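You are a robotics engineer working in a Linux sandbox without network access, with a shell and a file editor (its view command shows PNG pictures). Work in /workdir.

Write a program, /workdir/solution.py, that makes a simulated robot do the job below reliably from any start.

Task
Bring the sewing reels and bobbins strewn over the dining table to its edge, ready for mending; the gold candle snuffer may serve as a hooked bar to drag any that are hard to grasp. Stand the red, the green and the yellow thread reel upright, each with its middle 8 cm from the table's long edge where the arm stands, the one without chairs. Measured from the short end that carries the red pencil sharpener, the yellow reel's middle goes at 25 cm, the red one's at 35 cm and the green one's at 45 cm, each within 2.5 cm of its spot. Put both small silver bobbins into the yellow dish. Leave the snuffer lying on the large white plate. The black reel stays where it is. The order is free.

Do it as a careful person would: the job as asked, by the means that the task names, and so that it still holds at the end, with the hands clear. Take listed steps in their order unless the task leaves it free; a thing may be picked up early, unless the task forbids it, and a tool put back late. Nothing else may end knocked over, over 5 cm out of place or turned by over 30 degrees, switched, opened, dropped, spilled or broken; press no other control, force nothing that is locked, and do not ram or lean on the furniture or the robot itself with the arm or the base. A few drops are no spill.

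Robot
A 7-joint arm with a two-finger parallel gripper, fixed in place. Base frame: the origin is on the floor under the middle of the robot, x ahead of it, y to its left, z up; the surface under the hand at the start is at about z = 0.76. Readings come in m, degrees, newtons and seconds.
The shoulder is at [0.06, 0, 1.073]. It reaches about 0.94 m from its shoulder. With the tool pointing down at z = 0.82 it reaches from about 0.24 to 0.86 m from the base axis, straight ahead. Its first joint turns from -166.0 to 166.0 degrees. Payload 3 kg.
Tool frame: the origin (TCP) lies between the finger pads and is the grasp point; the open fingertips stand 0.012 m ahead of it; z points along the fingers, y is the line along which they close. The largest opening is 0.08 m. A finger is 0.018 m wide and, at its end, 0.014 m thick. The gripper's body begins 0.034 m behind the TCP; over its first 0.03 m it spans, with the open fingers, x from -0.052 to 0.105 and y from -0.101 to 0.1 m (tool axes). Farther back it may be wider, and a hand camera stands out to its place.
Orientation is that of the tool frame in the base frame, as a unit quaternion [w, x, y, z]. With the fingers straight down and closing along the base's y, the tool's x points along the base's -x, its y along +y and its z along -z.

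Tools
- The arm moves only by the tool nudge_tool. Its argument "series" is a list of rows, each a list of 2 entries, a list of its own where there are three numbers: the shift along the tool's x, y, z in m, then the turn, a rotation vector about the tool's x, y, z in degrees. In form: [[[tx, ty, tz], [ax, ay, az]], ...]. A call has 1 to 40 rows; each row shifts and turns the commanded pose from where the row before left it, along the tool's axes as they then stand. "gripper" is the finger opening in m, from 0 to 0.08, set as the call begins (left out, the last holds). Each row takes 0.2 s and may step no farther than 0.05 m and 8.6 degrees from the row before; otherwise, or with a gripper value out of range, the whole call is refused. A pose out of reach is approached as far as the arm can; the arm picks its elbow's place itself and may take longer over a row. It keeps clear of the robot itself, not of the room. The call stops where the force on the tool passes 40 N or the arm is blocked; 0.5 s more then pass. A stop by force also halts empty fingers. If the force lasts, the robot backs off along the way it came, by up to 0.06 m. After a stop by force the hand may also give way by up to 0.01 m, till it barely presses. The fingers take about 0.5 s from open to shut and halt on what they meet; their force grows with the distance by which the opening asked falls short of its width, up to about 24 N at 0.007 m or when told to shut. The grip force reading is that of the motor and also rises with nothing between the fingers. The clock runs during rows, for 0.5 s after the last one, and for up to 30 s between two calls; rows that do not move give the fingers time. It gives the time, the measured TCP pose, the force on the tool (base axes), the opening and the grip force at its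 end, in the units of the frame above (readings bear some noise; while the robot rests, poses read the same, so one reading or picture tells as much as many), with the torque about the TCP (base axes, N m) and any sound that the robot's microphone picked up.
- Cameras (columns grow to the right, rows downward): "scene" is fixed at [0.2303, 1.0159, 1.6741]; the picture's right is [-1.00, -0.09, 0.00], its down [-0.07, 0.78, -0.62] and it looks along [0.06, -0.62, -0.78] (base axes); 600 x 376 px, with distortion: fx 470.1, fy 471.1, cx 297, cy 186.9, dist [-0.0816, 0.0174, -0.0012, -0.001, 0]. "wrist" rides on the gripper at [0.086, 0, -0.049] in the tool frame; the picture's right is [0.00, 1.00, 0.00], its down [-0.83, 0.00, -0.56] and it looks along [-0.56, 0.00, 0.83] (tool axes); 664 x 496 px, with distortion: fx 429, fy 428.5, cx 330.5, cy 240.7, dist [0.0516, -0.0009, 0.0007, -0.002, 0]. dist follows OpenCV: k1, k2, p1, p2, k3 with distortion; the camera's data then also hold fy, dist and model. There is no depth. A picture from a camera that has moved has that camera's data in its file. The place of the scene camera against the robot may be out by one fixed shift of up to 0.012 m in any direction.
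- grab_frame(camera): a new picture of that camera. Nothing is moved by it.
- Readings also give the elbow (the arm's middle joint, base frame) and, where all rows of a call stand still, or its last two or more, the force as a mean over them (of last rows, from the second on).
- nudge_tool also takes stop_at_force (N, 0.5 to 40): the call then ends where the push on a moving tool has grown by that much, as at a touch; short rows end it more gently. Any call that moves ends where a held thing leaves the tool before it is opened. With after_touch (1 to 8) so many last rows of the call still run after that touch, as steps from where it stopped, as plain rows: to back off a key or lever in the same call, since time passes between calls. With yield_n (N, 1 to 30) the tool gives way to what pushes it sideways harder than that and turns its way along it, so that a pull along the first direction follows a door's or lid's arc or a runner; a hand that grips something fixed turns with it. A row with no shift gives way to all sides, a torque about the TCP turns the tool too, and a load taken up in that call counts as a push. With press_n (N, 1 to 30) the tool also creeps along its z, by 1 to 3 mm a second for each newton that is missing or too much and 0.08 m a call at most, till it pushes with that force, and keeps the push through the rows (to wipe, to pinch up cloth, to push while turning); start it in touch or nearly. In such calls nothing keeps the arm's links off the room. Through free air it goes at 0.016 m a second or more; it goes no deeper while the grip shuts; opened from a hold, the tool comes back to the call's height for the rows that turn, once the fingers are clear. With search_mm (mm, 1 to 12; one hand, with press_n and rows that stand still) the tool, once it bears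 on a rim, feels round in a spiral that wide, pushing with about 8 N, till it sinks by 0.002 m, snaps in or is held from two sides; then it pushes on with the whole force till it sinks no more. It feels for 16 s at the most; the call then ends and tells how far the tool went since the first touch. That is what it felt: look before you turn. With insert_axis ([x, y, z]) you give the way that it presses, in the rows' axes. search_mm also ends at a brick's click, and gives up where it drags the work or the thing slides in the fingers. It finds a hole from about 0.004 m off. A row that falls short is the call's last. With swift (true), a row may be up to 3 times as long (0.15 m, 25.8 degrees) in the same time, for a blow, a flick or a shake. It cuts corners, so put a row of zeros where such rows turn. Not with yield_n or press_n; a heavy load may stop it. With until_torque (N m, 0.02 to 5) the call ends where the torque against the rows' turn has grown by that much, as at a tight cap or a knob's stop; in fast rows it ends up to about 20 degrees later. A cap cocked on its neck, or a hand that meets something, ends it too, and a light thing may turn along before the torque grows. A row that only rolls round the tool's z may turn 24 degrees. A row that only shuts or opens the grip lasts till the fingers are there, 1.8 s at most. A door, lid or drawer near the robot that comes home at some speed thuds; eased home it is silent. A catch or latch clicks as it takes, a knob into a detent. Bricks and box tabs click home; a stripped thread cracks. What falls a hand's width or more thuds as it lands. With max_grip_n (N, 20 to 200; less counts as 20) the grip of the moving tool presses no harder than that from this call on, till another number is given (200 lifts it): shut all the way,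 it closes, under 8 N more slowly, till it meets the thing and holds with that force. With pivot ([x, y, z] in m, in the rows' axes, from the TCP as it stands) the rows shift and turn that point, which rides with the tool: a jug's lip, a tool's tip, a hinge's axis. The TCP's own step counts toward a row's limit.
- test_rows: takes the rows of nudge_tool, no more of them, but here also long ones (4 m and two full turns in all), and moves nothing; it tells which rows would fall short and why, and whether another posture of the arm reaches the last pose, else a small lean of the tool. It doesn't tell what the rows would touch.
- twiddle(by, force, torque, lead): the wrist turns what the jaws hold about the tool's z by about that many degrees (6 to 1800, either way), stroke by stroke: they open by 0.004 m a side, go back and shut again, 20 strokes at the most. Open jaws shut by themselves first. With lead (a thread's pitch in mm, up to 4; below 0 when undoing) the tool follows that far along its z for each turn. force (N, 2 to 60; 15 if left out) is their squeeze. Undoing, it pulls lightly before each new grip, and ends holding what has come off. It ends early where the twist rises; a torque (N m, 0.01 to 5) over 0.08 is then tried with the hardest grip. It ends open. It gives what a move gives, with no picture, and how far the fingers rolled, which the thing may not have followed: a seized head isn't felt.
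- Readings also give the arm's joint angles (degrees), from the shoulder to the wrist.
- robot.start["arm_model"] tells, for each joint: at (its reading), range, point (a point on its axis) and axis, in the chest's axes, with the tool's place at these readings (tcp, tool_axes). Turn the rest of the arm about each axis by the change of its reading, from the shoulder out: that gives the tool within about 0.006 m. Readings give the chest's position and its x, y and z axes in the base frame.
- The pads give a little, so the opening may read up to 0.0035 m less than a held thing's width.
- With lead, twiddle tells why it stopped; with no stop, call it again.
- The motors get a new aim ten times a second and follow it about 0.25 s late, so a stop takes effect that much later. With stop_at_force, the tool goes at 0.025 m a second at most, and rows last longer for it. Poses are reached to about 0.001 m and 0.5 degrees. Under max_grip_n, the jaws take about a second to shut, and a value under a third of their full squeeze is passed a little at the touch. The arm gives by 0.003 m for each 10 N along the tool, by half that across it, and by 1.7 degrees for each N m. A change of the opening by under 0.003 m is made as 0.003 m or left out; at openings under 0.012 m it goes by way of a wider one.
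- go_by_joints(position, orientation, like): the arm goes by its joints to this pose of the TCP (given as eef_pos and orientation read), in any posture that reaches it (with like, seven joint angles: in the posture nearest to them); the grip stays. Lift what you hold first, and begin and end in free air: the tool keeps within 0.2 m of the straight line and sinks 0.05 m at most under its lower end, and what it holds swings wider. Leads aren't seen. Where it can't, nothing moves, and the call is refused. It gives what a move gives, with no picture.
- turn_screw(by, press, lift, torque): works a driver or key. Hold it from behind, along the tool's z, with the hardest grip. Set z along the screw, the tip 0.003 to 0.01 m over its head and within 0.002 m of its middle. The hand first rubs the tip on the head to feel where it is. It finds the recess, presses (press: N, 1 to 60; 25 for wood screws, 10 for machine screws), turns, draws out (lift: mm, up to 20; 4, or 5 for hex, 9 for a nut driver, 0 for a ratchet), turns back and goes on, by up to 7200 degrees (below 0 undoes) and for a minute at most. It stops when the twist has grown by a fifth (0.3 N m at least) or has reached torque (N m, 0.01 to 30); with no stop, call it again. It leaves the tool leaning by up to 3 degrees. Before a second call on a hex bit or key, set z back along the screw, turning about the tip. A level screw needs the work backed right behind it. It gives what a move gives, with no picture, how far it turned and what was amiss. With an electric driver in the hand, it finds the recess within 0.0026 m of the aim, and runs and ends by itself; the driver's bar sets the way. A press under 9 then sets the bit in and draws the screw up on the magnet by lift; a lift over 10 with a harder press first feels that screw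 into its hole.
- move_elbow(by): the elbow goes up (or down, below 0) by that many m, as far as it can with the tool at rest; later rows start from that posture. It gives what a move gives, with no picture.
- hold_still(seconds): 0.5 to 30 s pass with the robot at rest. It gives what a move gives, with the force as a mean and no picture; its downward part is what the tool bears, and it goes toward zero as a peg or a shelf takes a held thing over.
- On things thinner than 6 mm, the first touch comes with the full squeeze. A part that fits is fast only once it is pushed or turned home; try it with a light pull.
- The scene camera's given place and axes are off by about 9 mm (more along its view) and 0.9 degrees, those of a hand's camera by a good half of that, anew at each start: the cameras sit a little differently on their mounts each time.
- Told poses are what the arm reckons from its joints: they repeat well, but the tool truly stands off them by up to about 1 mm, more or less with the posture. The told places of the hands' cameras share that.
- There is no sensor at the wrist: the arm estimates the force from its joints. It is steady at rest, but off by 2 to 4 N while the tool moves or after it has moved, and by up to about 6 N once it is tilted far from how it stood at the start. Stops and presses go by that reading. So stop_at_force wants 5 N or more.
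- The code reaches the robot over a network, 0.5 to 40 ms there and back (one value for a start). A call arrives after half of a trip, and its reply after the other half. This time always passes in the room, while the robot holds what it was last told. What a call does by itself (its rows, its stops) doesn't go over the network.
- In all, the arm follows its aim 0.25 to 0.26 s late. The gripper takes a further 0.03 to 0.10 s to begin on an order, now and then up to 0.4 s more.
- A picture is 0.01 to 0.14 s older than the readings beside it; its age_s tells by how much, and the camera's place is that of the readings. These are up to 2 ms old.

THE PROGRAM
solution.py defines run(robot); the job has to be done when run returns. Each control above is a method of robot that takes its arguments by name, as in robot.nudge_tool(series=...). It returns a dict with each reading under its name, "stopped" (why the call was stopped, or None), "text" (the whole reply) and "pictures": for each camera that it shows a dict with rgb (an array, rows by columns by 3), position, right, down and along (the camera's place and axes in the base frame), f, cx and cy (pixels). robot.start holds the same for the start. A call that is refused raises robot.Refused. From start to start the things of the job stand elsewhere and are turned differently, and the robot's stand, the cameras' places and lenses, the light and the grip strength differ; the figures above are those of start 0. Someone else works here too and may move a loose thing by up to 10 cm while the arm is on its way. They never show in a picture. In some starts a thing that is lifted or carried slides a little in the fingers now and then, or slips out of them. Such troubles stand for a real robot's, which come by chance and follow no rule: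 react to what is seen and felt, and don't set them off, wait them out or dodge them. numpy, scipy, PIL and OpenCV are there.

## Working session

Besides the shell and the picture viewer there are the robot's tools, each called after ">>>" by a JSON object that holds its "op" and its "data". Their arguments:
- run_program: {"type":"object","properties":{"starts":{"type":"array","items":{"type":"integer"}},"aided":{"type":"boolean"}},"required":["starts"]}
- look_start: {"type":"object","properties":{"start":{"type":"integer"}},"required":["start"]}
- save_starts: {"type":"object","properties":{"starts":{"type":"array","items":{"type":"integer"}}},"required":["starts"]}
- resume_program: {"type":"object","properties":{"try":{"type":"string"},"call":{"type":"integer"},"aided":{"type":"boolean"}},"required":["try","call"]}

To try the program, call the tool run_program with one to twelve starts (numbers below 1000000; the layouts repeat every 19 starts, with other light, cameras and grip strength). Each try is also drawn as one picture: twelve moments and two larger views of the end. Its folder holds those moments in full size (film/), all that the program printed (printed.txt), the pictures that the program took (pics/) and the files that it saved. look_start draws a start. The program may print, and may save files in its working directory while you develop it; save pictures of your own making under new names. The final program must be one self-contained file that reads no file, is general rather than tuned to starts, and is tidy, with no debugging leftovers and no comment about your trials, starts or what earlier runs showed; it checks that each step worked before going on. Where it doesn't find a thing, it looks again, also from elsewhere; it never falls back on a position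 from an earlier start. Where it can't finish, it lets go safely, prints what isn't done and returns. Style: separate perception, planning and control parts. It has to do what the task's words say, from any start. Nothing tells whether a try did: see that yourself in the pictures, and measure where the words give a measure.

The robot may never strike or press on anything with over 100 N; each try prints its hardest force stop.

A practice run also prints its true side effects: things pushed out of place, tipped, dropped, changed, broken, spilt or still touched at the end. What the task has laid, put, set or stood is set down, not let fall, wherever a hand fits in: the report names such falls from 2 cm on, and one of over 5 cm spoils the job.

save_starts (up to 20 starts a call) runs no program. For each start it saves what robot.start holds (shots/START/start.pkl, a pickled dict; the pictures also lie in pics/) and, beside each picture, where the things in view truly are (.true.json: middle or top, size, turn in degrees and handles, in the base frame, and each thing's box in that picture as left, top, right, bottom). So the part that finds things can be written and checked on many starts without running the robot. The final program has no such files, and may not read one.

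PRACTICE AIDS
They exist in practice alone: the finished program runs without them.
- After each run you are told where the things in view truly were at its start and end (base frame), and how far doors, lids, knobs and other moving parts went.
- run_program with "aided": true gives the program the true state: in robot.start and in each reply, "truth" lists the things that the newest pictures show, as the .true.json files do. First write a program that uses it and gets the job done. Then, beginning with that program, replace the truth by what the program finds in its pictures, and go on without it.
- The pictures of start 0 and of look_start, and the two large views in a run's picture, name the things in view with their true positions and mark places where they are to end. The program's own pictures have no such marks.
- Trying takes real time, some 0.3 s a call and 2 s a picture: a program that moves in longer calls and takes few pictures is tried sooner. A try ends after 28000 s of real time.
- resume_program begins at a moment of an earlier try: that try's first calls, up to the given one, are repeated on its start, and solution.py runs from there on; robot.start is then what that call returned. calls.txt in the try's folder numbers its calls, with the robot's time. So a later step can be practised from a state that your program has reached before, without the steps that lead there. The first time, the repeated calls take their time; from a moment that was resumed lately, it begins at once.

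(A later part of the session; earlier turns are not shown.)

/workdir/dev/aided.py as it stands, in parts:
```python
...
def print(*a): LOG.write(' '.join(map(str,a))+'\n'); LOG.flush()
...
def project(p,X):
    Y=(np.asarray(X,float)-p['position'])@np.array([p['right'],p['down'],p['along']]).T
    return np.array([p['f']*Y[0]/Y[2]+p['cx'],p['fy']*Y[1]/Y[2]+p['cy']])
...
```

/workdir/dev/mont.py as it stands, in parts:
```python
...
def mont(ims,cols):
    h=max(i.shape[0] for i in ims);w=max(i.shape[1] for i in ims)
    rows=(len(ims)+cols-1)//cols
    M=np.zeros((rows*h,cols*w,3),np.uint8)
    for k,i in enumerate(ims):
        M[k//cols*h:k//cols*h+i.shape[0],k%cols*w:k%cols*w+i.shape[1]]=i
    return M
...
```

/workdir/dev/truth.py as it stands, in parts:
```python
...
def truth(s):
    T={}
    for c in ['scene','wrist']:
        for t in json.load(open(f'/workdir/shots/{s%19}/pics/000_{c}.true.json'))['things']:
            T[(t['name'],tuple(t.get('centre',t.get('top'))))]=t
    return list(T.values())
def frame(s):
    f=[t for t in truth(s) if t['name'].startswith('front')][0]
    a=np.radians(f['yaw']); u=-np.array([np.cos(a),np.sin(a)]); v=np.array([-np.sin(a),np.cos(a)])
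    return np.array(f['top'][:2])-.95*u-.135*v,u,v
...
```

>>> {"op": "run_program", "data": {"starts": [1,2,3,4,6,7,8,10,11,12,14,17], "aided": true}}

```text
start 1: the program ran to its end; ended at 165 s after 145 calls; force stops 0; side effects: none; picture: runs/008_start1/film.png
truly, at the start (base frame, m): reel of thread middle [0.51, 0.451, 0.78], turned -36.0 degrees; front of the dining table top [0.156, 0.649, 0.76], turned -44.0 degrees; reel of thread middle [0.619, 0.281, 0.78], turned 152.0 degrees; reel of thread middle [0.247, 0.472, 0.78], turned 121.0 degrees; bobbin middle [0.233, 0.418, 0.766], turned 5.0 degrees; sweet dish middle [0.385, 0.5, 0.778], turned -16.0 degrees; bobbin middle [0.697, 0.214, 0.766], turned 34.0 degrees; candle snuffer middle [0.637, 0.586, 0.774], turned -142.0 degrees; side plate middle [0.099, 0.674, 0.77], turned 102.0 degrees; long lighter middle [0.551, 0.626, 0.77], turned 46.0 degrees; long lighter button middle [0.539, 0.614, 0.784], slid to -0.0 (shut 0.0, open 0.005); tv remote three key middle [0.325, 0.771, 0.778], slid to -0.0 (shut 0.0, open 0.002)
truly, at the end (base frame, m): reel of thread middle [0.622, 0.124, 0.78], turned -68.0 degrees; front of the dining table top [0.156, 0.649, 0.76], turned -44.0 degrees; reel of thread middle [0.549, 0.193, 0.78], turned 151.0 degrees; reel of thread middle [0.478, 0.264, 0.78], turned 85.0 degrees; bobbin middle [0.389, 0.51, 0.77], turned -5.0 degrees; sweet dish middle [0.384, 0.499, 0.778], turned -15.0 degrees; bobbin middle [0.379, 0.489, 0.77], turned 73.0 degrees; candle snuffer middle [0.103, 0.699, 0.791], turned -100.0 degrees; side plate middle [0.099, 0.674, 0.77], turned 102.0 degrees; reel of thread middle [0.797, 0.06, 0.78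], turned -44.0 degrees; tin of shoe polish middle [0.742, 0.363, 0.768], turned -44.0 degrees; sponge middle [0.655, 0.474, 0.776]
truly, parts that move: long lighter button slides from 0 (shut) to 5 (open) mm: -0 at the start, -0 to -0 on the way, -0 at the end; tv remote three key slides from 0 (shut) to 2 (open) mm: -0 at the start, -0 to -0 on the way, -0 at the end; tv remote two key slides from 0 (shut) to 2 (open) mm: -0 at the start, -0 to -0 on the way, -0 at the end; calculator equals key slides from 0 (shut) to 2 (open) mm: -0 at the start, -0 to -0 on the way, -0 at the end; tv remote one key slides from 0 (shut) to 2 (open) mm: -0 at the start, -0 to -0 on the way, -0 at the end; pencil sharpener crank turns from 0 (shut) to 360 (open) degrees: 0 at the start, 0 to 0 on the way, 0 at the end; calculator back key slides from 0 (shut) to 2 (open) mm: -0 at the start, -0 to -0 on the way, -0 at the end; calculator zero key slides from 0 (shut) to 2 (open) mm: -0 at the start, -0 to -0 on the way, -0 at the end

start 2: the program ran to its end; ended at 152 s after 138 calls; force stops 0; side effects: none; picture: runs/008_start2/film.png
truly, at the start (base frame, m): reel of thread middle [0.477, -0.032, 0.78], turned -77.0 degrees; front of the dining table top [0.532, 0.422, 0.76], turned -84.0 degrees; reel of thread middle [0.506, 0.035, 0.78], turned 10.0 degrees; reel of thread middle [0.58, 0.046, 0.78], turned 1.0 degrees; bobbin middle [0.639, 0.045, 0.766], turned -157.0 degrees; sweet dish middle [0.632, 0.138, 0.778], turned 2.0 degrees; bobbin middle [0.497, -0.326, 0.766], turned 73.0 degrees; candle snuffer middle [0.897, 0.071, 0.774], turned -163.0 degrees; side plate middle [0.543, 0.458, 0.77], turned 145.0 degrees; long lighter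 middle [0.818, 0.15, 0.77], turned 6.0 degrees; long lighter button middle [0.801, 0.148, 0.784], slid to -0.0 (shut 0.0, open 0.005)
truly, at the end (base frame, m): reel of thread middle [0.55, -0.28, 0.78], turned -122.0 degrees; front of the dining table top [0.532, 0.422, 0.76], turned -84.0 degrees; reel of thread middle [0.54, -0.181, 0.78], turned -14.0 degrees; reel of thread middle [0.53, -0.081, 0.78], turned -13.0 degrees; bobbin middle [0.644, 0.139, 0.77], turned -108.0 degrees; sweet dish middle [0.633, 0.138, 0.778], turned 3.0 degrees; bobbin middle [0.623, 0.136, 0.77], turned 118.0 degrees; candle snuffer middle [0.556, 0.48, 0.791], turned -120.0 degrees; side plate middle [0.543, 0.458, 0.77], turned 145.0 degrees; reel of thread middle [0.64, -0.441, 0.78], turned -84.0 degrees; tin of shoe polish middle [0.794, -0.174, 0.768], turned -84.0 degrees; sponge middle [0.799, -0.033, 0.776]
truly, parts that move: long lighter button slides from 0 (shut) to 5 (open) mm: -0 at the start, -0 to -0 on the way, -0 at the end; tv remote three key slides from 0 (shut) to 2 (open) mm: -0 at the start, -0 to -0 on the way, -0 at the end; tv remote two key slides from 0 (shut) to 2 (open) mm: -0 at the start, -0 to -0 on the way, -0 at the end; tv remote one key slides from 0 (shut) to 2 (open) mm: -0 at the start, -0 to -0 on the way, -0 at the end; calculator equals key slides from 0 (shut) to 2 (open) mm: -0 at the start, -0 to -0 on the way, -0 at the end; pencil sharpener crank turns from 0 (shut) to 360 (open) degrees: 0 at the start, 0 to 0 on the way, 0 at the end; calculator plus key slides from 0 (shut) to 2 (open) mm: -0 at the start, -0 to -0 on the way, -0 at the end; tv remote channel down key slides from 0 (shut) to 2 (open) mm: -0 at the start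, -0 to -0 on the way, -0 at the end

start 3: the program ran to its end; ended at 148 s after 138 calls; force stops 0; side effects: none; picture: runs/008_start3/film.png
truly, at the start (base frame, m): reel of thread middle [0.656, 0.183, 0.78], turned 166.0 degrees; front of the dining table top [0.214, 0.624, 0.76], turned -47.0 degrees; reel of thread middle [0.549, 0.265, 0.78], turned -114.0 degrees; reel of thread middle [0.519, 0.344, 0.78], turned -50.0 degrees; bobbin middle [0.275, 0.615, 0.766], turned 21.0 degrees; sweet dish middle [0.417, 0.371, 0.778], turned -162.0 degrees; bobbin middle [0.727, 0.119, 0.766], turned 84.0 degrees; candle snuffer middle [0.671, 0.533, 0.774], turned 43.0 degrees; side plate middle [0.109, 0.758, 0.77], turned 70.0 degrees; reel of thread middle [0.825, 0.004, 0.78], turned -47.0 degrees
truly, at the end (base frame, m): reel of thread middle [0.651, 0.075, 0.78], turned 156.0 degrees; front of the dining table top [0.214, 0.624, 0.76], turned -47.0 degrees; reel of thread middle [0.582, 0.148, 0.78], turned -137.0 degrees; reel of thread middle [0.515, 0.221, 0.78], turned -60.0 degrees; bobbin middle [0.428, 0.381, 0.77], turned -3.0 degrees; sweet dish middle [0.418, 0.371, 0.778], turned -162.0 degrees; bobbin middle [0.409, 0.363, 0.77], turned 119.0 degrees; candle snuffer middle [0.109, 0.733, 0.791], turned 90.0 degrees; side plate middle [0.109, 0.758, 0.77], turned 70.0 degrees; reel of thread middle [0.825, 0.004, 0.78], turned -47.0 degrees; tin of shoe polish middle [0.785, 0.31, 0.768], turned -47.0 degrees; sponge middle [0.703, 0.425, 0.776]
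truly, parts that move: calculator equals key slides from 0 (shut) to 2 (open) mm: -0 at the start, -0 to -0 on the way, -0 at the end; calculator back key slides from 0 (shut) to 2 (open) mm: -0 at the start, -0 to -0 on the way, -0 at the end; tv remote three key slides from 0 (shut) to 2 (open) mm: -0 at the start, -0 to -0 on the way, -0 at the end; tv remote two key slides from 0 (shut) to 2 (open) mm: -0 at the start, -0 to -0 on the way, -0 at the end; tv remote one key slides from 0 (shut) to 2 (open) mm: -0 at the start, -0 to -0 on the way, -0 at the end; long lighter button slides from 0 (shut) to 5 (open) mm: -0 at the start, -0 to -0 on the way, -0 at the end; pencil sharpener crank turns from 0 (shut) to 360 (open) degrees: 0 at the start, 0 to 0 on the way, 0 at the end; calculator zero key slides from 0 (shut) to 2 (open) mm: -0 at the start, -0 to -0 on the way, -0 at the end

start 4: the program ran to its end; ended at 164 s after 138 calls; force stops 0; side effects: none; picture: runs/008_start4/film.png
truly, at the start (base frame, m): reel of thread middle [0.478, 0.338, 0.78], turned 125.0 degrees; front of the dining table top [0.207, 0.533, 0.76], turned -49.0 degrees; reel of thread middle [0.415, 0.375, 0.78], turned 146.0 degrees; reel of thread middle [0.545, 0.188, 0.78], turned 26.0 degrees; bobbin middle [0.278, 0.322, 0.766], turned 42.0 degrees; sweet dish middle [0.388, 0.207, 0.778], turned -111.0 degrees; bobbin middle [0.503, 0.038, 0.766], turned -56.0 degrees; candle snuffer middle [0.714, 0.47, 0.774], turned -141.0 degrees; side plate middle [0.075, 0.643, 0.77], turned -29.0 degrees; tv remote three key middle [0.385, 0.641, 0.778], slid to -0.0 (shut 0.0, open 0.002); tv remote two key middle [0.378, 0.651, 0.778], slid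 to -0.0 (shut 0.0, open 0.002)
truly, at the end (base frame, m): reel of thread middle [0.625, -0.031, 0.78], turned 103.0 degrees; front of the dining table top [0.207, 0.533, 0.76], turned -49.0 degrees; reel of thread middle [0.56, 0.045, 0.78], turned 106.0 degrees; reel of thread middle [0.494, 0.119, 0.78], turned 21.0 degrees; bobbin middle [0.399, 0.215, 0.77], turned 18.0 degrees; sweet dish middle [0.389, 0.207, 0.778], turned -112.0 degrees; bobbin middle [0.38, 0.202, 0.77], turned -56.0 degrees; candle snuffer middle [0.074, 0.669, 0.791], turned -90.0 degrees; side plate middle [0.075, 0.643, 0.77], turned -29.0 degrees; reel of thread middle [0.796, -0.108, 0.78], turned -49.0 degrees; tin of shoe polish middle [0.766, 0.199, 0.768], turned -49.0 degrees; sponge middle [0.689, 0.317, 0.776]
truly, parts that move: tv remote three key slides from 0 (shut) to 2 (open) mm: -0 at the start, -0 to -0 on the way, -0 at the end; tv remote two key slides from 0 (shut) to 2 (open) mm: -0 at the start, -0 to -0 on the way, -0 at the end; calculator equals key slides from 0 (shut) to 2 (open) mm: -0 at the start, -0 to -0 on the way, -0 at the end; calculator back key slides from 0 (shut) to 2 (open) mm: -0 at the start, -0 to -0 on the way, -0 at the end; calculator zero key slides from 0 (shut) to 2 (open) mm: -0 at the start, -0 to -0 on the way, -0 at the end; tv remote one key slides from 0 (shut) to 2 (open) mm: -0 at the start, -0 to -0 on the way, -0 at the end; long lighter button slides from 0 (shut) to 5 (open) mm: -0 at the start, -0 to -0 on the way, -0 at the end; pencil sharpener crank turns from 0 (shut) to 360 (open) degrees: 0 at the start, 0 to 0 on the way, 0 at the end

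start 6: the program ran to its end; ended at 146 s after 138 calls; force stops 0; side effects: none; picture: runs/008_start6/film.png
truly, at the start (base frame, m): reel of thread middle [0.494, 0.288, 0.78], turned 4.0 degrees; front of the dining table top [0.148, 0.628, 0.76], turned -47.0 degrees; reel of thread middle [0.425, 0.485, 0.78], turned 101.0 degrees; reel of thread middle [0.408, 0.347, 0.78], turned 128.0 degrees; bobbin middle [0.325, 0.463, 0.766], turned -103.0 degrees; sweet dish middle [0.317, 0.337, 0.778], turned -50.0 degrees; bobbin middle [0.525, 0.23, 0.766], turned 166.0 degrees; candle snuffer middle [0.596, 0.549, 0.774], turned -142.0 degrees; side plate middle [0.177, 0.636, 0.77], turned -121.0 degrees
truly, at the end (base frame, m): reel of thread middle [0.585, 0.079, 0.78], turned -21.0 degrees; front of the dining table top [0.148, 0.628, 0.76], turned -47.0 degrees; reel of thread middle [0.516, 0.151, 0.78], turned 65.0 degrees; reel of thread middle [0.448, 0.225, 0.78], turned 123.0 degrees; bobbin middle [0.325, 0.345, 0.77], turned -111.0 degrees; sweet dish middle [0.318, 0.337, 0.778], turned -50.0 degrees; bobbin middle [0.311, 0.328, 0.77], turned -117.0 degrees; candle snuffer middle [0.186, 0.66, 0.791], turned -110.0 degrees; side plate middle [0.177, 0.636, 0.77], turned -121.0 degrees; reel of thread middle [0.76, 0.009, 0.78], turned -47.0 degrees; tin of shoe polish middle [0.719, 0.315, 0.768], turned -47.0 degrees; sponge middle [0.638, 0.43, 0.776]
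truly, parts that move: tv remote three key slides from 0 (shut) to 2 (open) mm: -0 at the start, -0 to -0 on the way, -0 at the end; tv remote two key slides from 0 (shut) to 2 (open) mm: -0 at the start, -0 to -0 on the way, -0 at the end; tv remote one key slides from 0 (shut) to 2 (open) mm: -0 at the start, -0 to -0 on the way, -0 at the end; long lighter button slides from 0 (shut) to 5 (open) mm: -0 at the start, -0 to -0 on the way, -0 at the end; pencil sharpener crank turns from 0 (shut) to 360 (open) degrees: 0 at the start, 0 to 0 on the way, 0 at the end; calculator equals key slides from 0 (shut) to 2 (open) mm: -0 at the start, -0 to -0 on the way, -0 at the end; calculator back key slides from 0 (shut) to 2 (open) mm: -0 at the start, -0 to -0 on the way, -0 at the end; calculator zero key slides from 0 (shut) to 2 (open) mm: -0 at the start, -0 to -0 on the way, -0 at the end

start 7: the program ran to its end; ended at 156 s after 138 calls; force stops 0; side effects: none; picture: runs/008_start7/film.png
truly, at the start (base frame, m): reel of thread middle [0.609, 0.354, 0.78], turned 140.0 degrees; front of the dining table top [0.183, 0.608, 0.76], turned -44.0 degrees; reel of thread middle [0.444, 0.246, 0.78], turned 32.0 degrees; reel of thread middle [0.402, 0.296, 0.78], turned -156.0 degrees; bobbin middle [0.312, 0.504, 0.766], turned -51.0 degrees; sweet dish middle [0.294, 0.425, 0.778], turned -34.0 degrees; bobbin middle [0.647, 0.253, 0.766], turned 4.0 degrees; candle snuffer middle [0.554, 0.46, 0.774], turned -121.0 degrees; side plate middle [0.16, 0.597, 0.77], turned 2.0 degrees; long lighter middle [0.578, 0.586, 0.77], turned 46.0 degrees; long lighter button middle [0.566, 0.573, 0.784], slid to -0.0 (shut 0.0, open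 0.005); tv remote channel down key middle [0.361, 0.754, 0.779], slid to -0.0 (shut 0.0, open 0.002); tv remote middle [0.378, 0.768, 0.768], turned -52.0 degrees; tv remote channel up key middle [0.388, 0.775, 0.779], slid to -0.0 (shut 0.0, open 0.002); calculator equals key middle [0.264, 0.804, 0.776], slid to -0.0 (shut 0.0, open 0.002)
truly, at the end (base frame, m): reel of thread middle [0.648, 0.083, 0.78], turned 114.0 degrees; reel of thread middle [0.577, 0.152, 0.78], turned 57.0 degrees; reel of thread middle [0.505, 0.222, 0.78], turned -168.0 degrees; sweet dish middle [0.294, 0.425, 0.778], turned -34.0 degrees; side plate middle [0.16, 0.597, 0.77], turned 2.0 degrees; reel of thread middle [0.823, 0.019, 0.78], turned -44.0 degrees; tin of shoe polish middle [0.768, 0.322, 0.768], turned -44.0 degrees; sponge middle [0.681, 0.434, 0.776]
truly, parts that move: long lighter button slides from 0 (shut) to 5 (open) mm: -0 at the start, -0 to -0 on the way, -0 at the end; tv remote channel down key slides from 0 (shut) to 2 (open) mm: -0 at the start, -0 to -0 on the way, -0 at the end; tv remote channel up key slides from 0 (shut) to 2 (open) mm: -0 at the start, -0 to -0 on the way, -0 at the end; calculator equals key slides from 0 (shut) to 2 (open) mm: -0 at the start, -0 to -0 on the way, -0 at the end; calculator back key slides from 0 (shut) to 2 (open) mm: -0 at the start, -0 to -0 on the way, -0 at the end; tv remote two key slides from 0 (shut) to 2 (open) mm: -0 at the start, -0 to -0 on the way, -0 at the end; tv remote three key slides from 0 (shut) to 2 (open) mm: -0 at the start, -0 to -0 on the way, -0 at the end; tv remote one key slides from 0 (shut) to 2 (open) mm: -0 at the start, -0 to -0 on the way, -0 at the end

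start 8: the program ran to its end; ended at 163 s after 138 calls; force stops 0; side effects: none; picture: runs/008_start8/film.png
truly, at the start (base frame, m): reel of thread middle [0.386, 0.5, 0.78], turned 102.0 degrees; front of the dining table top [0.093, 0.61, 0.76], turned -39.0 degrees; reel of thread middle [0.442, 0.219, 0.78], turned 24.0 degrees; reel of thread middle [0.232, 0.43, 0.78], turned -150.0 degrees; bobbin middle [0.139, 0.422, 0.766], turned -23.0 degrees; sweet dish middle [0.491, 0.361, 0.778], turned -136.0 degrees; bobbin middle [0.574, 0.336, 0.766], turned -111.0 degrees; candle snuffer middle [0.591, 0.599, 0.774], turned -134.0 degrees; side plate middle [0.061, 0.595, 0.77], turned -18.0 degrees; sponge middle [0.605, 0.482, 0.776]; long lighter middle [0.488, 0.624, 0.77], turned 51.0 degrees; long lighter button middle [0.477, 0.61, 0.784], slid to -0.0 (shut 0.0, open 0.005); tin of shoe polish middle [0.702, 0.379, 0.768], turned -39.0 degrees
truly, at the end (base frame, m): reel of thread middle [0.602, 0.126, 0.78], turned 58.0 degrees; front of the dining table top [0.093, 0.61, 0.76], turned -39.0 degrees; reel of thread middle [0.524, 0.19, 0.78], turned 14.0 degrees; reel of thread middle [0.447, 0.253, 0.78], turned 175.0 degrees; bobbin middle [0.5, 0.369, 0.77], turned -65.0 degrees; sweet dish middle [0.491, 0.361, 0.778], turned -135.0 degrees; bobbin middle [0.483, 0.353, 0.77], turned -58.0 degrees; candle snuffer middle [0.061, 0.621, 0.791], turned -90.0 degrees; side plate middle [0.061, 0.595, 0.77], turned -18.0 degrees; reel of thread middle [0.785, 0.083, 0.78], turned -39.0 degrees; tin of shoe polish middle [0.702, 0.379, 0.768], turned -39.0 degrees; sponge middle [0.605, 0.482, 0.776]
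truly, parts that move: long lighter button slides from 0 (shut) to 5 (open) mm: -0 at the start, -0 to -0 on the way, -0 at the end; tv remote three key slides from 0 (shut) to 2 (open) mm: -0 at the start, -0 to -0 on the way, -0 at the end; tv remote two key slides from 0 (shut) to 2 (open) mm: -0 at the start, -0 to -0 on the way, -0 at the end; tv remote one key slides from 0 (shut) to 2 (open) mm: -0 at the start, -0 to -0 on the way, -0 at the end; calculator equals key slides from 0 (shut) to 2 (open) mm: -0 at the start, -0 to -0 on the way, -0 at the end; calculator back key slides from 0 (shut) to 2 (open) mm: -0 at the start, -0 to -0 on the way, -0 at the end; pencil sharpener crank turns from 0 (shut) to 360 (open) degrees: 0 at the start, 0 to 0 on the way, 0 at the end; calculator zero key slides from 0 (shut) to 2 (open) mm: -0 at the start, -0 to -0 on the way, -0 at the end

start 10: the program ran to its end; ended at 154 s after 138 calls; force stops 0; side effects: none; picture: runs/008_start10/film.png
truly, at the start (base frame, m): reel of thread middle [0.512, -0.022, 0.78], turned -80.0 degrees; front of the dining table top [0.46, 0.513, 0.76], turned -84.0 degrees; reel of thread middle [0.562, 0.274, 0.78], turned 168.0 degrees; reel of thread middle [0.379, 0.332, 0.78], turned -94.0 degrees; bobbin middle [0.584, 0.363, 0.766], turned -39.0 degrees; sweet dish middle [0.514, 0.136, 0.778], turned 153.0 degrees; bobbin middle [0.583, -0.123, 0.766], turned -138.0 degrees; candle snuffer middle [0.893, 0.133, 0.774], turned 143.0 degrees; side plate middle [0.417, 0.694, 0.77], turned 151.0 degrees; sponge middle [0.731, 0.059, 0.776]; tin of shoe polish middle [0.726, -0.082, 0.768], turned -84.0 degrees; long lighter middle [0.749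, 0.242, 0.77], turned 6.0 degrees; long lighter button middle [0.731, 0.24, 0.784], slid to -0.0 (shut 0.0, open 0.005); shoe brush middle [0.845, -0.069, 0.778], turned -74.0 degrees; reel of thread middle [0.574, -0.35, 0.78], turned -84.0 degrees; school shoe middle [0.82, -0.253, 0.802], turned 6.0 degrees
truly, at the end (base frame, m): reel of thread middle [0.479, -0.189, 0.78], turned -100.0 degrees; front of the dining table top [0.46, 0.513, 0.76], turned -84.0 degrees; reel of thread middle [0.468, -0.089, 0.78], turned 123.0 degrees; reel of thread middle [0.458, 0.01, 0.78], turned -137.0 degrees; bobbin middle [0.525, 0.141, 0.77], turned -56.0 degrees; sweet dish middle [0.514, 0.137, 0.778], turned 154.0 degrees; bobbin middle [0.503, 0.133, 0.77], turned -131.0 degrees; candle snuffer middle [0.441, 0.704, 0.791], turned -160.0 degrees; side plate middle [0.417, 0.694, 0.77], turned 151.0 degrees; reel of thread middle [0.574, -0.35, 0.78], turned -84.0 degrees; tin of shoe polish middle [0.726, -0.082, 0.768], turned -84.0 degrees; sponge middle [0.731, 0.059, 0.776]
truly, parts that move: long lighter button slides from 0 (shut) to 5 (open) mm: -0 at the start, -0 to -0 on the way, -0 at the end; tv remote three key slides from 0 (shut) to 2 (open) mm: -0 at the start, -0 to -0 on the way, -0 at the end; pencil sharpener crank turns from 0 (shut) to 360 (open) degrees: 0 at the start, 0 to 0 on the way, 0 at the end; tv remote one key slides from 0 (shut) to 2 (open) mm: -0 at the start, -0 to -0 on the way, -0 at the end; tv remote channel down key slides from 0 (shut) to 2 (open) mm: -0 at the start, -0 to -0 on the way, -0 at the end; calculator equals key slides from 0 (shut) to 2 (open) mm: -0 at the start, -0 to -0 on the way, -0 at the end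; calculator back key slides from 0 (shut) to 2 (open) mm: -0 at the start, -0 to -0 on the way, -0 at the end; calculator plus key slides from 0 (shut) to 2 (open) mm: -0 at the start, -0 to -0 on the way, -0 at the end

start 11: the program ran to its end; ended at 154 s after 145 calls; force stops 0; side effects: none; picture: runs/008_start11/film.png
truly, at the start (base frame, m): reel of thread middle [0.541, 0.071, 0.78], turned -74.0 degrees; front of the dining table top [0.198, 0.6, 0.76], turned -48.0 degrees; reel of thread middle [0.578, 0.169, 0.78], turned 49.0 degrees; reel of thread middle [0.506, 0.264, 0.78], turned 51.0 degrees; bobbin middle [0.412, 0.455, 0.766], turned -79.0 degrees; sweet dish middle [0.395, 0.33, 0.778], turned -160.0 degrees; bobbin middle [0.682, -0.042, 0.766], turned 115.0 degrees; candle snuffer middle [0.652, 0.496, 0.774], turned 42.0 degrees; side plate middle [0.168, 0.663, 0.77], turned -144.0 degrees; reel of thread middle [0.792, -0.036, 0.78], turned -48.0 degrees
truly, at the end (base frame, m): reel of thread middle [0.625, 0.043, 0.78], turned -74.0 degrees; front of the dining table top [0.198, 0.6, 0.76], turned -48.0 degrees; reel of thread middle [0.559, 0.117, 0.78], turned 44.0 degrees; reel of thread middle [0.491, 0.191, 0.78], turned 39.0 degrees; bobbin middle [0.403, 0.338, 0.77], turned -90.0 degrees; sweet dish middle [0.394, 0.329, 0.778], turned -160.0 degrees; bobbin middle [0.386, 0.321, 0.77], turned 139.0 degrees; candle snuffer middle [0.163, 0.638, 0.791], turned 80.0 degrees; side plate middle [0.168, 0.663, 0.77], turned -144.0 degrees; reel of thread middle [0.792, -0.036, 0.78], turned -48.0 degrees; tin of shoe polish middle [0.76, 0.271, 0.768], turned -48.0 degrees; sponge middle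 [0.681, 0.388, 0.776]
truly, parts that move: calculator equals key slides from 0 (shut) to 2 (open) mm: -0 at the start, -0 to -0 on the way, -0 at the end; calculator back key slides from 0 (shut) to 2 (open) mm: -0 at the start, -0 to -0 on the way, -0 at the end; tv remote three key slides from 0 (shut) to 2 (open) mm: -0 at the start, -0 to -0 on the way, -0 at the end; tv remote two key slides from 0 (shut) to 2 (open) mm: -0 at the start, -0 to -0 on the way, -0 at the end; tv remote one key slides from 0 (shut) to 2 (open) mm: -0 at the start, -0 to -0 on the way, -0 at the end; long lighter button slides from 0 (shut) to 5 (open) mm: -0 at the start, -0 to -0 on the way, -0 at the end; pencil sharpener crank turns from 0 (shut) to 360 (open) degrees: 0 at the start, 0 to 0 on the way, 0 at the end; calculator zero key slides from 0 (shut) to 2 (open) mm: -0 at the start, -0 to -0 on the way, -0 at the end

start 12: the program ran to its end; ended at 156 s after 138 calls; force stops 0; side effects: none; picture: runs/008_start12/film.png
truly, at the start (base frame, m): reel of thread middle [0.481, 0.282, 0.78], turned -65.0 degrees; front of the dining table top [0.177, 0.612, 0.76], turned -45.0 degrees; reel of thread middle [0.446, 0.475, 0.78], turned -71.0 degrees; reel of thread middle [0.472, 0.402, 0.78], turned 157.0 degrees; bobbin middle [0.173, 0.598, 0.766], turned 53.0 degrees; sweet dish middle [0.356, 0.524, 0.778], turned 42.0 degrees; bobbin middle [0.646, 0.246, 0.766], turned -86.0 degrees; candle snuffer middle [0.597, 0.494, 0.774], turned -136.0 degrees; side plate middle [0.091, 0.754, 0.77], turned 31.0 degrees
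truly, at the end (base frame, m): reel of thread middle [0.633, 0.078, 0.78], turned -94.0 degrees; front of the dining table top [0.177, 0.612, 0.76], turned -45.0 degrees; reel of thread middle [0.562, 0.149, 0.78], turned -75.0 degrees; reel of thread middle [0.492, 0.219, 0.78], turned 132.0 degrees; bobbin middle [0.362, 0.535, 0.77], turned 35.0 degrees; sweet dish middle [0.356, 0.524, 0.778], turned 42.0 degrees; bobbin middle [0.351, 0.513, 0.77], turned -47.0 degrees; candle snuffer middle [0.067, 0.763, 0.791], turned -20.0 degrees; side plate middle [0.091, 0.754, 0.77], turned 30.0 degrees; reel of thread middle [0.802, 0.006, 0.78], turned -45.0 degrees; tin of shoe polish middle [0.754, 0.311, 0.768], turned -45.0 degrees; sponge middle [0.67, 0.424, 0.776]
truly, parts that move: calculator equals key slides from 0 (shut) to 2 (open) mm: -0 at the start, -0 to -0 on the way, -0 at the end; calculator back key slides from 0 (shut) to 2 (open) mm: -0 at the start, -0 to -0 on the way, -0 at the end; tv remote three key slides from 0 (shut) to 2 (open) mm: -0 at the start, -0 to -0 on the way, -0 at the end; tv remote two key slides from 0 (shut) to 2 (open) mm: -0 at the start, -0 to -0 on the way, -0 at the end; tv remote one key slides from 0 (shut) to 2 (open) mm: -0 at the start, -0 to -0 on the way, -0 at the end; long lighter button slides from 0 (shut) to 5 (open) mm: -0 at the start, -0 to -0 on the way, -0 at the end; pencil sharpener crank turns from 0 (shut) to 360 (open) degrees: 0 at the start, 0 to 0 on the way, 0 at the end; calculator zero key slides from 0 (shut) to 2 (open) mm: -0 at the start, -0 to -0 on the way, -0 at the end

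start 14: the program ran to its end; ended at 158 s after 138 calls; force stops 0; side effects: none; picture: runs/008_start14/film.png
truly, at the start (base frame, m): reel of thread middle [0.411, 0.37, 0.78], turned 93.0 degrees; front of the dining table top [0.174, 0.563, 0.76], turned -45.0 degrees; reel of thread middle [0.498, 0.246, 0.78], turned -17.0 degrees; reel of thread middle [0.513, 0.386, 0.78], turned -108.0 degrees; bobbin middle [0.428, 0.469, 0.766], turned -22.0 degrees; sweet dish middle [0.338, 0.278, 0.778], turned 48.0 degrees; bobbin middle [0.629, 0.239, 0.766], turned 170.0 degrees; candle snuffer middle [0.686, 0.567, 0.774], turned 40.0 degrees; side plate middle [0.185, 0.516, 0.77], turned -69.0 degrees; tv remote three key middle [0.345, 0.681, 0.778], slid to -0.0 (shut 0.0, open 0.002); tv remote two key middle [0.337, 0.691, 0.778], slid to -0.0 (shut 0.0, open 0.002); tv remote one key middle [0.33, 0.702, 0.778], slid to -0.0 (shut 0.0, open 0.002); tv remote channel down key middle [0.355, 0.705, 0.779], slid to -0.0 (shut 0.0, open 0.002); calculator equals key middle [0.259, 0.757, 0.776], slid to -0.0 (shut 0.0, open 0.002); tv remote channel up key middle [0.382, 0.725, 0.779], slid to -0.0 (shut 0.0, open 0.002); tv remote middle [0.373, 0.718, 0.768], turned -53.0 degrees
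truly, at the end (base frame, m): reel of thread middle [0.63, 0.029, 0.78], turned 49.0 degrees; reel of thread middle [0.559, 0.1, 0.78], turned -34.0 degrees; reel of thread middle [0.488, 0.171, 0.78], turned -127.0 degrees; bobbin middle [0.347, 0.286, 0.77], turned -29.0 degrees; sweet dish middle [0.338, 0.278, 0.778], turned 49.0 degrees; bobbin middle [0.33, 0.27, 0.77], turned -168.0 degrees; side plate middle [0.185, 0.516, 0.77], turned -69.0 degrees; reel of thread middle [0.801, -0.041, 0.78], turned -45.0 degrees; tin of shoe polish middle [0.753, 0.264, 0.768], turned -45.0 degrees; sponge middle [0.668, 0.377, 0.776]
truly, parts that move: tv remote three key slides from 0 (shut) to 2 (open) mm: -0 at the start, -0 to -0 on the way, -0 at the end; tv remote two key slides from 0 (shut) to 2 (open) mm: -0 at the start, -0 to -0 on the way, -0 at the end; tv remote one key slides from 0 (shut) to 2 (open) mm: -0 at the start, -0 to -0 on the way, -0 at the end; tv remote channel down key slides from 0 (shut) to 2 (open) mm: -0 at the start, -0 to -0 on the way, -0 at the end; calculator equals key slides from 0 (shut) to 2 (open) mm: -0 at the start, -0 to -0 on the way, -0 at the end; tv remote channel up key slides from 0 (shut) to 2 (open) mm: -0 at the start, -0 to -0 on the way, -0 at the end; calculator back key slides from 0 (shut) to 2 (open) mm: -0 at the start, -0 to -0 on the way, -0 at the end; calculator zero key slides from 0 (shut) to 2 (open) mm: -0 at the start, -0 to -0 on the way, -0 at the end

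start 17: the program ran to its end; ended at 174 s after 158 calls; force stops 0; side effects: none; picture: runs/008_start17/film.png
truly, at the start (base frame, m): reel of thread middle [0.435, 0.188, 0.78], turned -137.0 degrees; front of the dining table top [0.209, 0.627, 0.76], turned -51.0 degrees; reel of thread middle [0.642, 0.217, 0.78], turned 15.0 degrees; reel of thread middle [0.45, 0.388, 0.78], turned -39.0 degrees; bobbin middle [0.265, 0.557, 0.766], turned -179.0 degrees; sweet dish middle [0.376, 0.288, 0.778], turned 36.0 degrees; bobbin middle [0.658, 0.153, 0.766], turned 123.0 degrees; candle snuffer middle [0.739, 0.55, 0.774], turned 43.0 degrees; side plate middle [0.094, 0.773, 0.77], turned 4.0 degrees; long lighter middle [0.597, 0.554, 0.77], turned 39.0 degrees; long lighter button middle [0.583, 0.543, 0.784], slid to -0.0 (shut 0.0, open 0.005); sponge middle [0.681, 0.39, 0.776]; tv remote channel down key middle [0.403, 0.749, 0.779], slid to -0.0 (shut 0.0, open 0.002); tv remote middle [0.422, 0.76, 0.768], turned -59.0 degrees; tv remote channel up key middle [0.433, 0.766, 0.779], slid to -0.0 (shut 0.0, open 0.002); two rand coin middle [0.603, 0.678, 0.765], turned -41.0 degrees
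truly, at the end (base frame, m): reel of thread middle [0.607, 0.049, 0.78], turned -160.0 degrees; front of the dining table top [0.209, 0.627, 0.76], turned -51.0 degrees; reel of thread middle [0.543, 0.126, 0.78], turned 9.0 degrees; reel of thread middle [0.48, 0.206, 0.78], turned -57.0 degrees; bobbin middle [0.384, 0.295, 0.77], turned 152.0 degrees; sweet dish middle [0.376, 0.288, 0.778], turned 36.0 degrees; bobbin middle [0.367, 0.28, 0.77], turned -159.0 degrees; candle snuffer middle [0.094, 0.748, 0.791], turned 90.0 degrees; side plate middle [0.094, 0.773, 0.77], turned 4.0 degrees; reel of thread middle [0.769, -0.039, 0.78], turned -51.0 degrees; tin of shoe polish middle [0.753, 0.269, 0.768], turned -51.0 degrees; sponge middle [0.681, 0.39, 0.776]
truly, parts that move: long lighter button slides from 0 (shut) to 5 (open) mm: -0 at the start, -0 to -0 on the way, -0 at the end; tv remote channel down key slides from 0 (shut) to 2 (open) mm: -0 at the start, -0 to -0 on the way, -0 at the end; tv remote channel up key slides from 0 (shut) to 2 (open) mm: -0 at the start, -0 to -0 on the way, -0 at the end; tv remote three key slides from 0 (shut) to 2 (open) mm: -0 at the start, -0 to -0 on the way, -0 at the end; tv remote two key slides from 0 (shut) to 2 (open) mm: -0 at the start, -0 to -0 on the way, -0 at the end; tv remote one key slides from 0 (shut) to 2 (open) mm: -0 at the start, -0 to -0 on the way, -0 at the end; pencil sharpener crank turns from 0 (shut) to 360 (open) degrees: 0 at the start, 0 to 0 on the way, 0 at the end; calculator equals key slides from 0 (shut) to 2 (open) mm: -0 at the start, -0 to -0 on the way, -0 at the end
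```

```bash
cd /workdir; ds=$(ls -d runs/008*); for d in $ds; do echo == $d; grep -v "^view\|grip 0\|   go.*None\|in hand\|stopped in row [0-9]*: the force\|^\[arr\|^REEL\|^BOBBIN\|placed.*\] 0\|  at \|stretch\|contact\|^SNUFFER.*Pose\|  down" $d/dbg.txt | cut -c1-220; done
```

```text
== runs/008_start1
  MOVED reel of thread [0.619, 0.281, 0.78] [0.673, 0.264, 0.78] 0
  MOVED reel of thread [0.673, 0.264, 0.78] [0.7, 0.256, 0.78] 0
  placed [0.004 0.025 0.021] -100.0 2 [0.773, 0.809]
== runs/008_start10
  placed [0.024 0.01  0.021] -160.0 2 [0.773, 0.81]
== runs/008_start11
  MOVED bobbin [0.412, 0.455, 0.766] [0.392, 0.441, 0.766] 0
  MOVED bobbin [0.392, 0.441, 0.766] [0.369, 0.425, 0.766] 0
  placed [-0.005 -0.025  0.021] 80.0 2 [0.773, 0.809]
== runs/008_start12
  placed [-0.024  0.009  0.021] -20.0 2 [0.773, 0.809]
== runs/008_start14
  placed [-0.009 -0.024  0.021] 70.0 2 [0.773, 0.81]
== runs/008_start17
   ! 134.8 err [ 0.2  0.2 -2.1] stopped in row 5: the held thing left the tool; the commanded pose is now the measured one [2.0, 3.2, -2.6] 0.0 [37.2, 55.3, 2.0, 71.7, -0.7, 38.1, -4.5] []
  LOST stopped in row 5: the held thing left the tool; the commanded pose is now the measured one
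  now [0.73, 0.54, 0.774] 43.0 0
  placed [ 0.    -0.025  0.021] 90.0 2 [0.773, 0.809]
== runs/008_start2
  placed [0.013 0.022 0.021] -120.0 2 [0.773, 0.81]
== runs/008_start3
  placed [ 0.    -0.025  0.021] 90.0 2 [0.773, 0.809]
== runs/008_start4
  placed [-0.001  0.026  0.021] -90.0 2 [0.773, 0.81]
== runs/008_start6
  placed [0.009 0.024 0.021] -110.0 2 [0.773, 0.809]
== runs/008_start7
  placed [-0.004  0.025  0.021] -80.0 2 [0.773, 0.809]
== runs/008_start8
  placed [0.    0.026 0.021] -90.0 8 [0.771, 0.811]
```

```bash
cd /workdir; cat > dev/data.py <<'E'
import pickle,glob,cv2,numpy as np,os
def logs(pat='runs/00[678]_*'):
    return sorted(os.path.dirname(f) for f in glob.glob('/workdir/'+pat+'/log.pkl'))
def load(d):
    L=pickle.load(open(d+'/log.pkl','rb'))
    for q in L: q['rgb']=cv2.imdecode(q['rgb'],1)
    return L
def start_of(d): return int(d.split('start')[-1])
E
python3 - <<'E'
import sys
sys.path.insert(0,'dev')
from data import *; from mont import mont
ims=[]
for k,d in enumerate(logs()):
    L=load(d); q=L[2]
    print(start_of(d),len(L),np.median(q['rgb'][100:370].reshape(-1,3),0),q['f'],q['cx'],q['cy'],q['dist'][:2],end=' | ')
    if k%3==0: ims+=[cv2.resize(L[i]['rgb'][:,:,::-1],None,fx=.62,fy=.62,interpolation=cv2.INTER_AREA) for i in ([2,3] if k%2 else [5,6])]
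cv2.imwrite('dev/m.png',mont(ims,4))
E
```

```text
16 54 [91. 59. 37.] 429.0 330.5 240.7 [ 0.0516 -0.0009] | 5 54 [67. 42. 27.] 429.0 330.5 240.7 [ 0.0516 -0.0009] | 0 54 [75. 46. 27.] 429.0 330.5 240.7 [ 0.0516 -0.0009] | 13 57 [82. 52. 33.] 429.0 330.5 240.7 [ 0.0516 -0.0009] | 35 54 [82. 53. 33.] 429.0 330.5 240.7 [ 0.0516 -0.0009] | 9 54 [80. 50. 32.] 429.0 330.5 240.7 [ 0.0516 -0.0009] | 1 57 [73. 49. 32.] 429.0 330.5 240.7 [ 0.0516 -0.0009] | 10 54 [88. 58. 38.] 429.0 330.5 240.7 [ 0.0516 -0.0009] | 11 57 [78. 50. 32.] 429.0 330.5 240.7 [ 0.0516 -0.0009] | 12 54 [76. 47. 28.] 429.0 330.5 240.7 [ 0.0516 -0.0009] | 14 54 [82. 53. 33.] 429.0 330.5 240.7 [ 0.0516 -0.0009] | 17 62 [96. 62. 39.] 429.0 330.5 240.7 [ 0.0516 -0.0009] | 2 54 [79. 50. 32.] 429.0 330.5 240.7 [ 0.0516 -0.0009] | 3 54 [88. 55. 33.] 429.0 330.5 240.7 [ 0.0516 -0.0009] | 4 54 [76. 48. 31.] 429.0 330.5 240.7 [ 0.0516 -0.0009] | 6 54 [87. 55. 35.] 429.0 330.5 240.7 [ 0.0516 -0.0009] | 7 54 [91. 58. 36.] 429.0 330.5 240.7 [ 0.0516 -0.0009] | 8 54 [79. 51. 31.] 429.0 330.5 240.7 [ 0.0516 -0.0009] | 
```

View /workdir/dev/m.png

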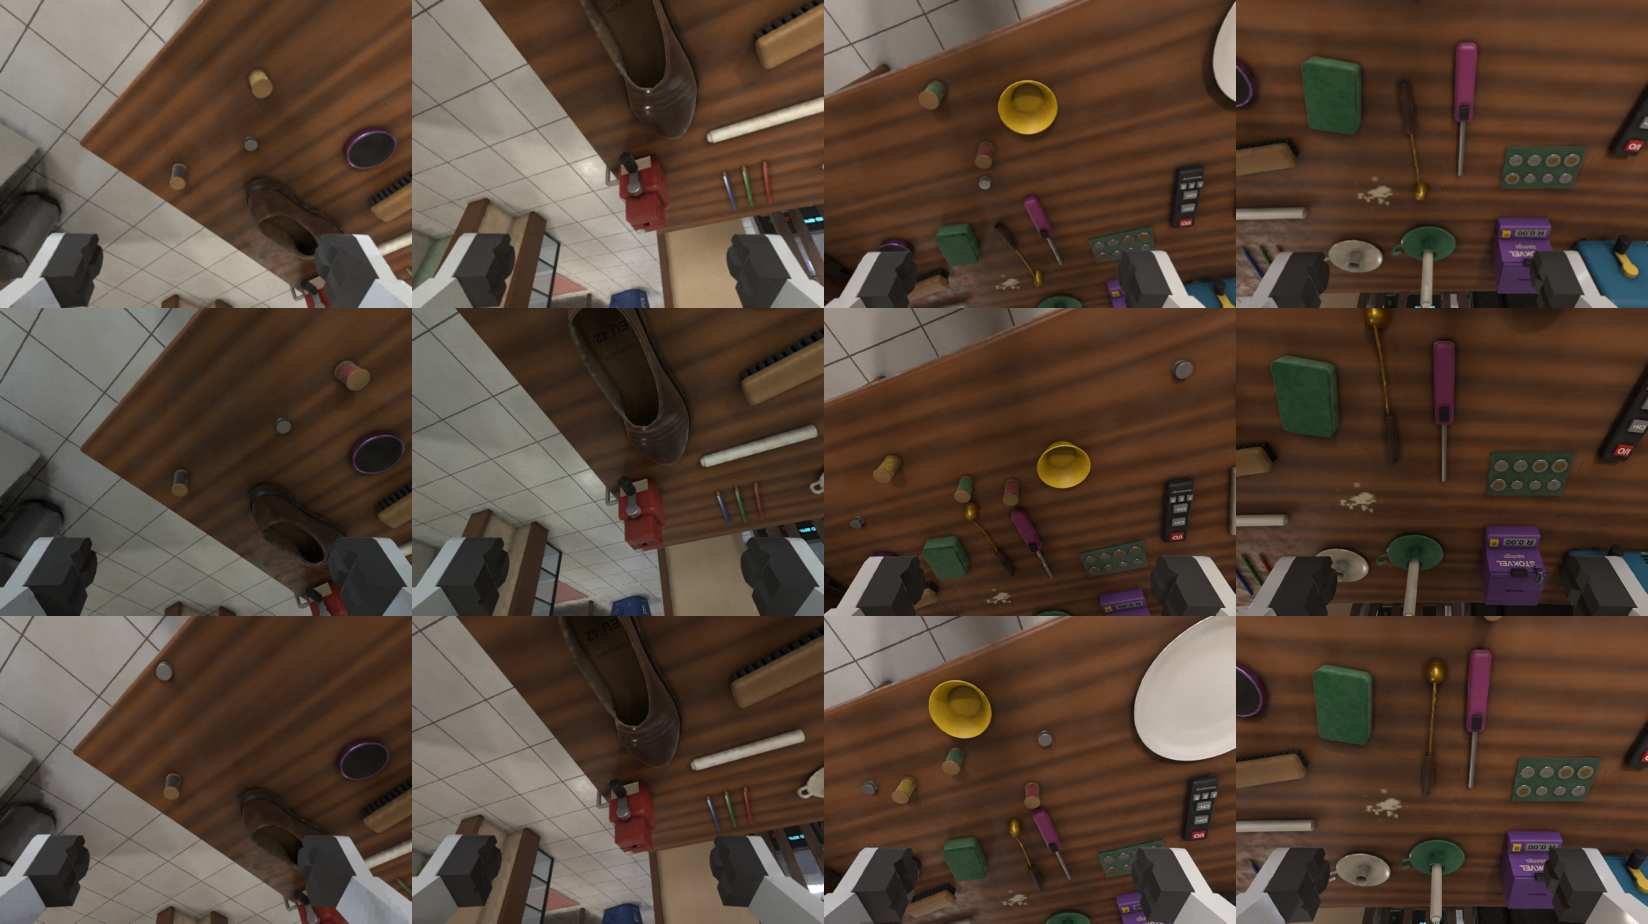

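```bash
cd /workdir; mkdir -p src; cat > dev/stats.py <<'E'
import sys,math; sys.path.insert(0,'dev')
from data import *; from cam import project
from truth import frame
np.set_printoptions(suppress=True,precision=2,linewidth=200)
def feats(rgb):
    l=np.log(cv2.GaussianBlur(rgb.astype(np.float32),(0,0),.8)+5); r,g,b=l[...,0],l[...,1],l[...,2]
    f=np.dstack([.4*r+.45*g+.15*b,2*g-r-b,r-b]); w=(f[...,2]>.5)&(abs(f[...,1])<.2); w[370:]=0
    m=np.median(f[w],0); f[...,0]-=m[0]; return f,m
def samp(f,px):
    s=px.shape[:-1]; px=px.reshape(-1,px.shape[-2],2).astype(np.float32)
    return cv2.remap(f,px,None,cv2.INTER_LINEAR,borderValue=(np.nan,)*3).reshape(*s,3)
S={}
ph=np.linspace(0,2*np.pi,32,endpoint=False); ring=np.c_[np.cos(ph),np.sin(ph),0*ph]
for d in logs():
    L=load(d); c0,u,v=frame(start_of(d)); goal={}
    for q in L:
        if q['tag'] not in('survey','hover reel','hover bobbin','near bobbin','near reel','final','placed bobbin','snuffer view','placed snuffer','hover snuffer'): continue
        f,m=feats(q['rgb']); S.setdefault('woodmed',[]).append(m); f[372:]=np.nan
        X=np.array([[*(c0+a*u+b*v),.76] for a in np.arange(.2,.8,.03) for b in (.02,.06,.1)]); g=samp(f,project(q,X)[None])[0]; S.setdefault('wood',[]).extend(g[np.isfinite(g[:,0])][::5])
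        for t in q['truth']:
            if 'centre' not in t: continue
            c=np.array(t['centre']); e=q['position']-c; dist=np.linalg.norm(e)
            if dist>.6 or t.get('tilt',0)>5: continue
            if t['name'] in('reel of thread','bobbin') and c[2]<.785:
                r,h=(.013,.019) if t['name'][0]=='r' else (.0105,.006)
                top=c+[0,0,h]; P=project(q,top+r*ring); pc=project(q,top); n=P-pc; n/=np.linalg.norm(n,axis=1)[:,None]
                if not(30<pc[0]<634 and 30<pc[1]<345): continue
                k=.009*429/dist; g=np.arange(-k,k,1.); sh=np.stack(np.meshgrid(g,g),-1).reshape(-1,1,2)
                D=samp(f,P+sh+1.5*n)-samp(f,P+sh-1.5*n); sc=np.nan_to_num(np.tanh(np.linalg.norm(D*[1,1,.7],axis=-1)/.25)).mean(1); b=sh[sc.argmax()]
                nm=t['name'][:3]+('D' if .768<c[2]<.775 else '')
                S.setdefault(nm+' top',[]).append(np.nanmedian(samp(f,(project(q,top+.5*r*ring)+b)[None])[0],0))
                S.setdefault(nm+' edge',[]).append([sc.max()]*3)
                if t['name'][0]=='r' and np.linalg.norm(e[:2])>.4*e[2]:
                    m_=np.array([*e[:2],0])/np.linalg.norm(e[:2]); x=np.nanmedian(samp(f,(project(q,c+.0115*m_+np.outer(np.linspace(-.01,.005,6),[0,0,1]))+b)[None])[0],0)
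                    if np.isfinite(x[0]): S.setdefault('black' if (c[:2]-c0)@u<.1 else 'red' if x[1]<-.1 else 'green' if x[2]<.55 else 'yellow',[]).append(x)
            for nm,pts in [('sweet dish',.02*ring+[0,0,.018]),('side plate',.07*ring+[0,0,.01]),('school shoe',.03*ring+[0,0,.0]),('shoe brush',.005*ring+[0,0,.015]),('long lighter',None),('candle snuffer',None),('sponge',.015*ring+[0,0,.01])]:
                if t['name']==nm:
                    if pts is None: a=np.radians(t['yaw']); pts=np.array([np.cos(a),np.sin(a),0])*(.09 if nm[0]=='c' else -.07)+.003*ring
                    g=samp(f,project(q,c+pts)[None])[0]; S.setdefault(nm,[]).extend(g[np.isfinite(g[:,0])][::4])
for k,v in S.items():
    v=np.array(v); v=v[np.isfinite(v).all(1)]; print(f'{k:15s}{len(v):6d}',*[f'{n}{np.percentile(v[:,i],[.5,5,50,95,99.5])}' for i,n in enumerate(['lum','y','s'])])
E
python3 dev/stats.py 2>&1 | grep -v Warn
```

```text
  m_=np.array([*e[:2],0])/np.linalg.norm(e[:2]); x=np.nanmedian(samp(f,(project(q,c+.0115*m_+np.outer(np.linspace(-.01,.005,6),[0,0,1]))+b)[None])[0],0)
woodmed           497 lum[3.79 3.94 4.12 4.27 4.37] y[-0.06 -0.05 -0.02  0.02  0.04] s[0.67 0.73 0.8  0.88 0.91]
wood             1623 lum[-0.57 -0.25  0.03  0.4   0.9 ] y[-0.11 -0.08 -0.01  0.65  1.51] s[0.1  0.49 0.81 1.21 2.15]
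sweet dish       1079 lum[-0.68 -0.42  0.21  0.77  0.97] y[0.   0.18 1.07 1.54 1.81] s[0.21 0.64 1.61 2.16 2.52]
side plate        577 lum[-0.35  0.22  0.98  1.12  1.17] y[-0.09 -0.    0.03  0.07  0.84] s[0.03 0.08 0.13 0.54 1.5 ]
ree top           397 lum[0.12 0.2  0.35 0.48 0.59] y[0.01 0.08 0.14 0.18 0.19] s[0.47 0.6  0.72 0.79 0.81]
ree edge          397 lum[0.15 0.42 0.84 0.94 0.96] y[0.15 0.42 0.84 0.94 0.96] s[0.15 0.42 0.84 0.94 0.96]
green             120 lum[-0.75 -0.59 -0.03  0.24  0.32] y[0.42 0.46 0.66 0.9  1.  ] s[-0.07 -0.03  0.07  0.19  0.22]
bob top           177 lum[0.11 0.2  0.35 0.76 1.11] y[-0.03 -0.02  0.01  0.05  0.08] s[0.05 0.08 0.15 0.22 0.33]
bob edge          177 lum[0.3  0.56 0.95 0.99 0.99] y[0.3  0.56 0.95 0.99 0.99] s[0.3  0.56 0.95 0.99 0.99]
long lighter      830 lum[-0.39 -0.14  0.07  0.28  0.37] y[-1.44 -1.39 -1.28 -1.12 -0.88] s[0.25 0.28 0.34 0.41 0.45]
candle snuffer    822 lum[-0.92 -0.5   0.14  0.93  1.22] y[-0.06  0.04  0.75  0.96  1.14] s[0.1  0.69 1.39 1.81 2.1 ]
sponge            544 lum[-0.28 -0.23 -0.11  0.08  0.14] y[0.56 0.67 0.89 1.05 1.11] s[-0.16 -0.12 -0.03  0.05  0.07]
yellow             99 lum[-0.27 -0.21  0.5   0.68  0.72] y[0.3  0.32 0.47 0.73 0.77] s[0.64 0.67 0.91 1.26 1.32]
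black              23 lum[-0.57 -0.44 -0.18 -0.13 -0.11] y[-0.06 -0.06 -0.02  0.02  0.03] s[-0.02  0.02  0.07  0.14  0.15]
school shoe       175 lum[-1.62 -1.41 -0.47  0.01  0.21] y[-0.16 -0.13  0.    0.18  0.31] s[0.21 0.36 0.62 0.88 0.95]
shoe brush        147 lum[0.28 0.33 0.47 0.55 0.58] y[0.07 0.09 0.13 0.17 0.19] s[0.63 0.65 0.73 0.81 0.83]
red               118 lum[-0.76 -0.69  0.1   0.39  0.48] y[-0.9  -0.85 -0.61 -0.42 -0.39] s[0.44 0.49 0.7  1.03 1.13]
bobD top          108 lum[0.14 0.27 0.36 0.53 0.65] y[0.02 0.04 0.11 0.24 0.32] s[0.18 0.21 0.35 0.56 0.71]
bobD edge         108 lum[0.53 0.74 0.98 1.   1.  ] y[0.53 0.74 0.98 1.   1.  ] s[0.53 0.74 0.98 1.   1.  ]
```

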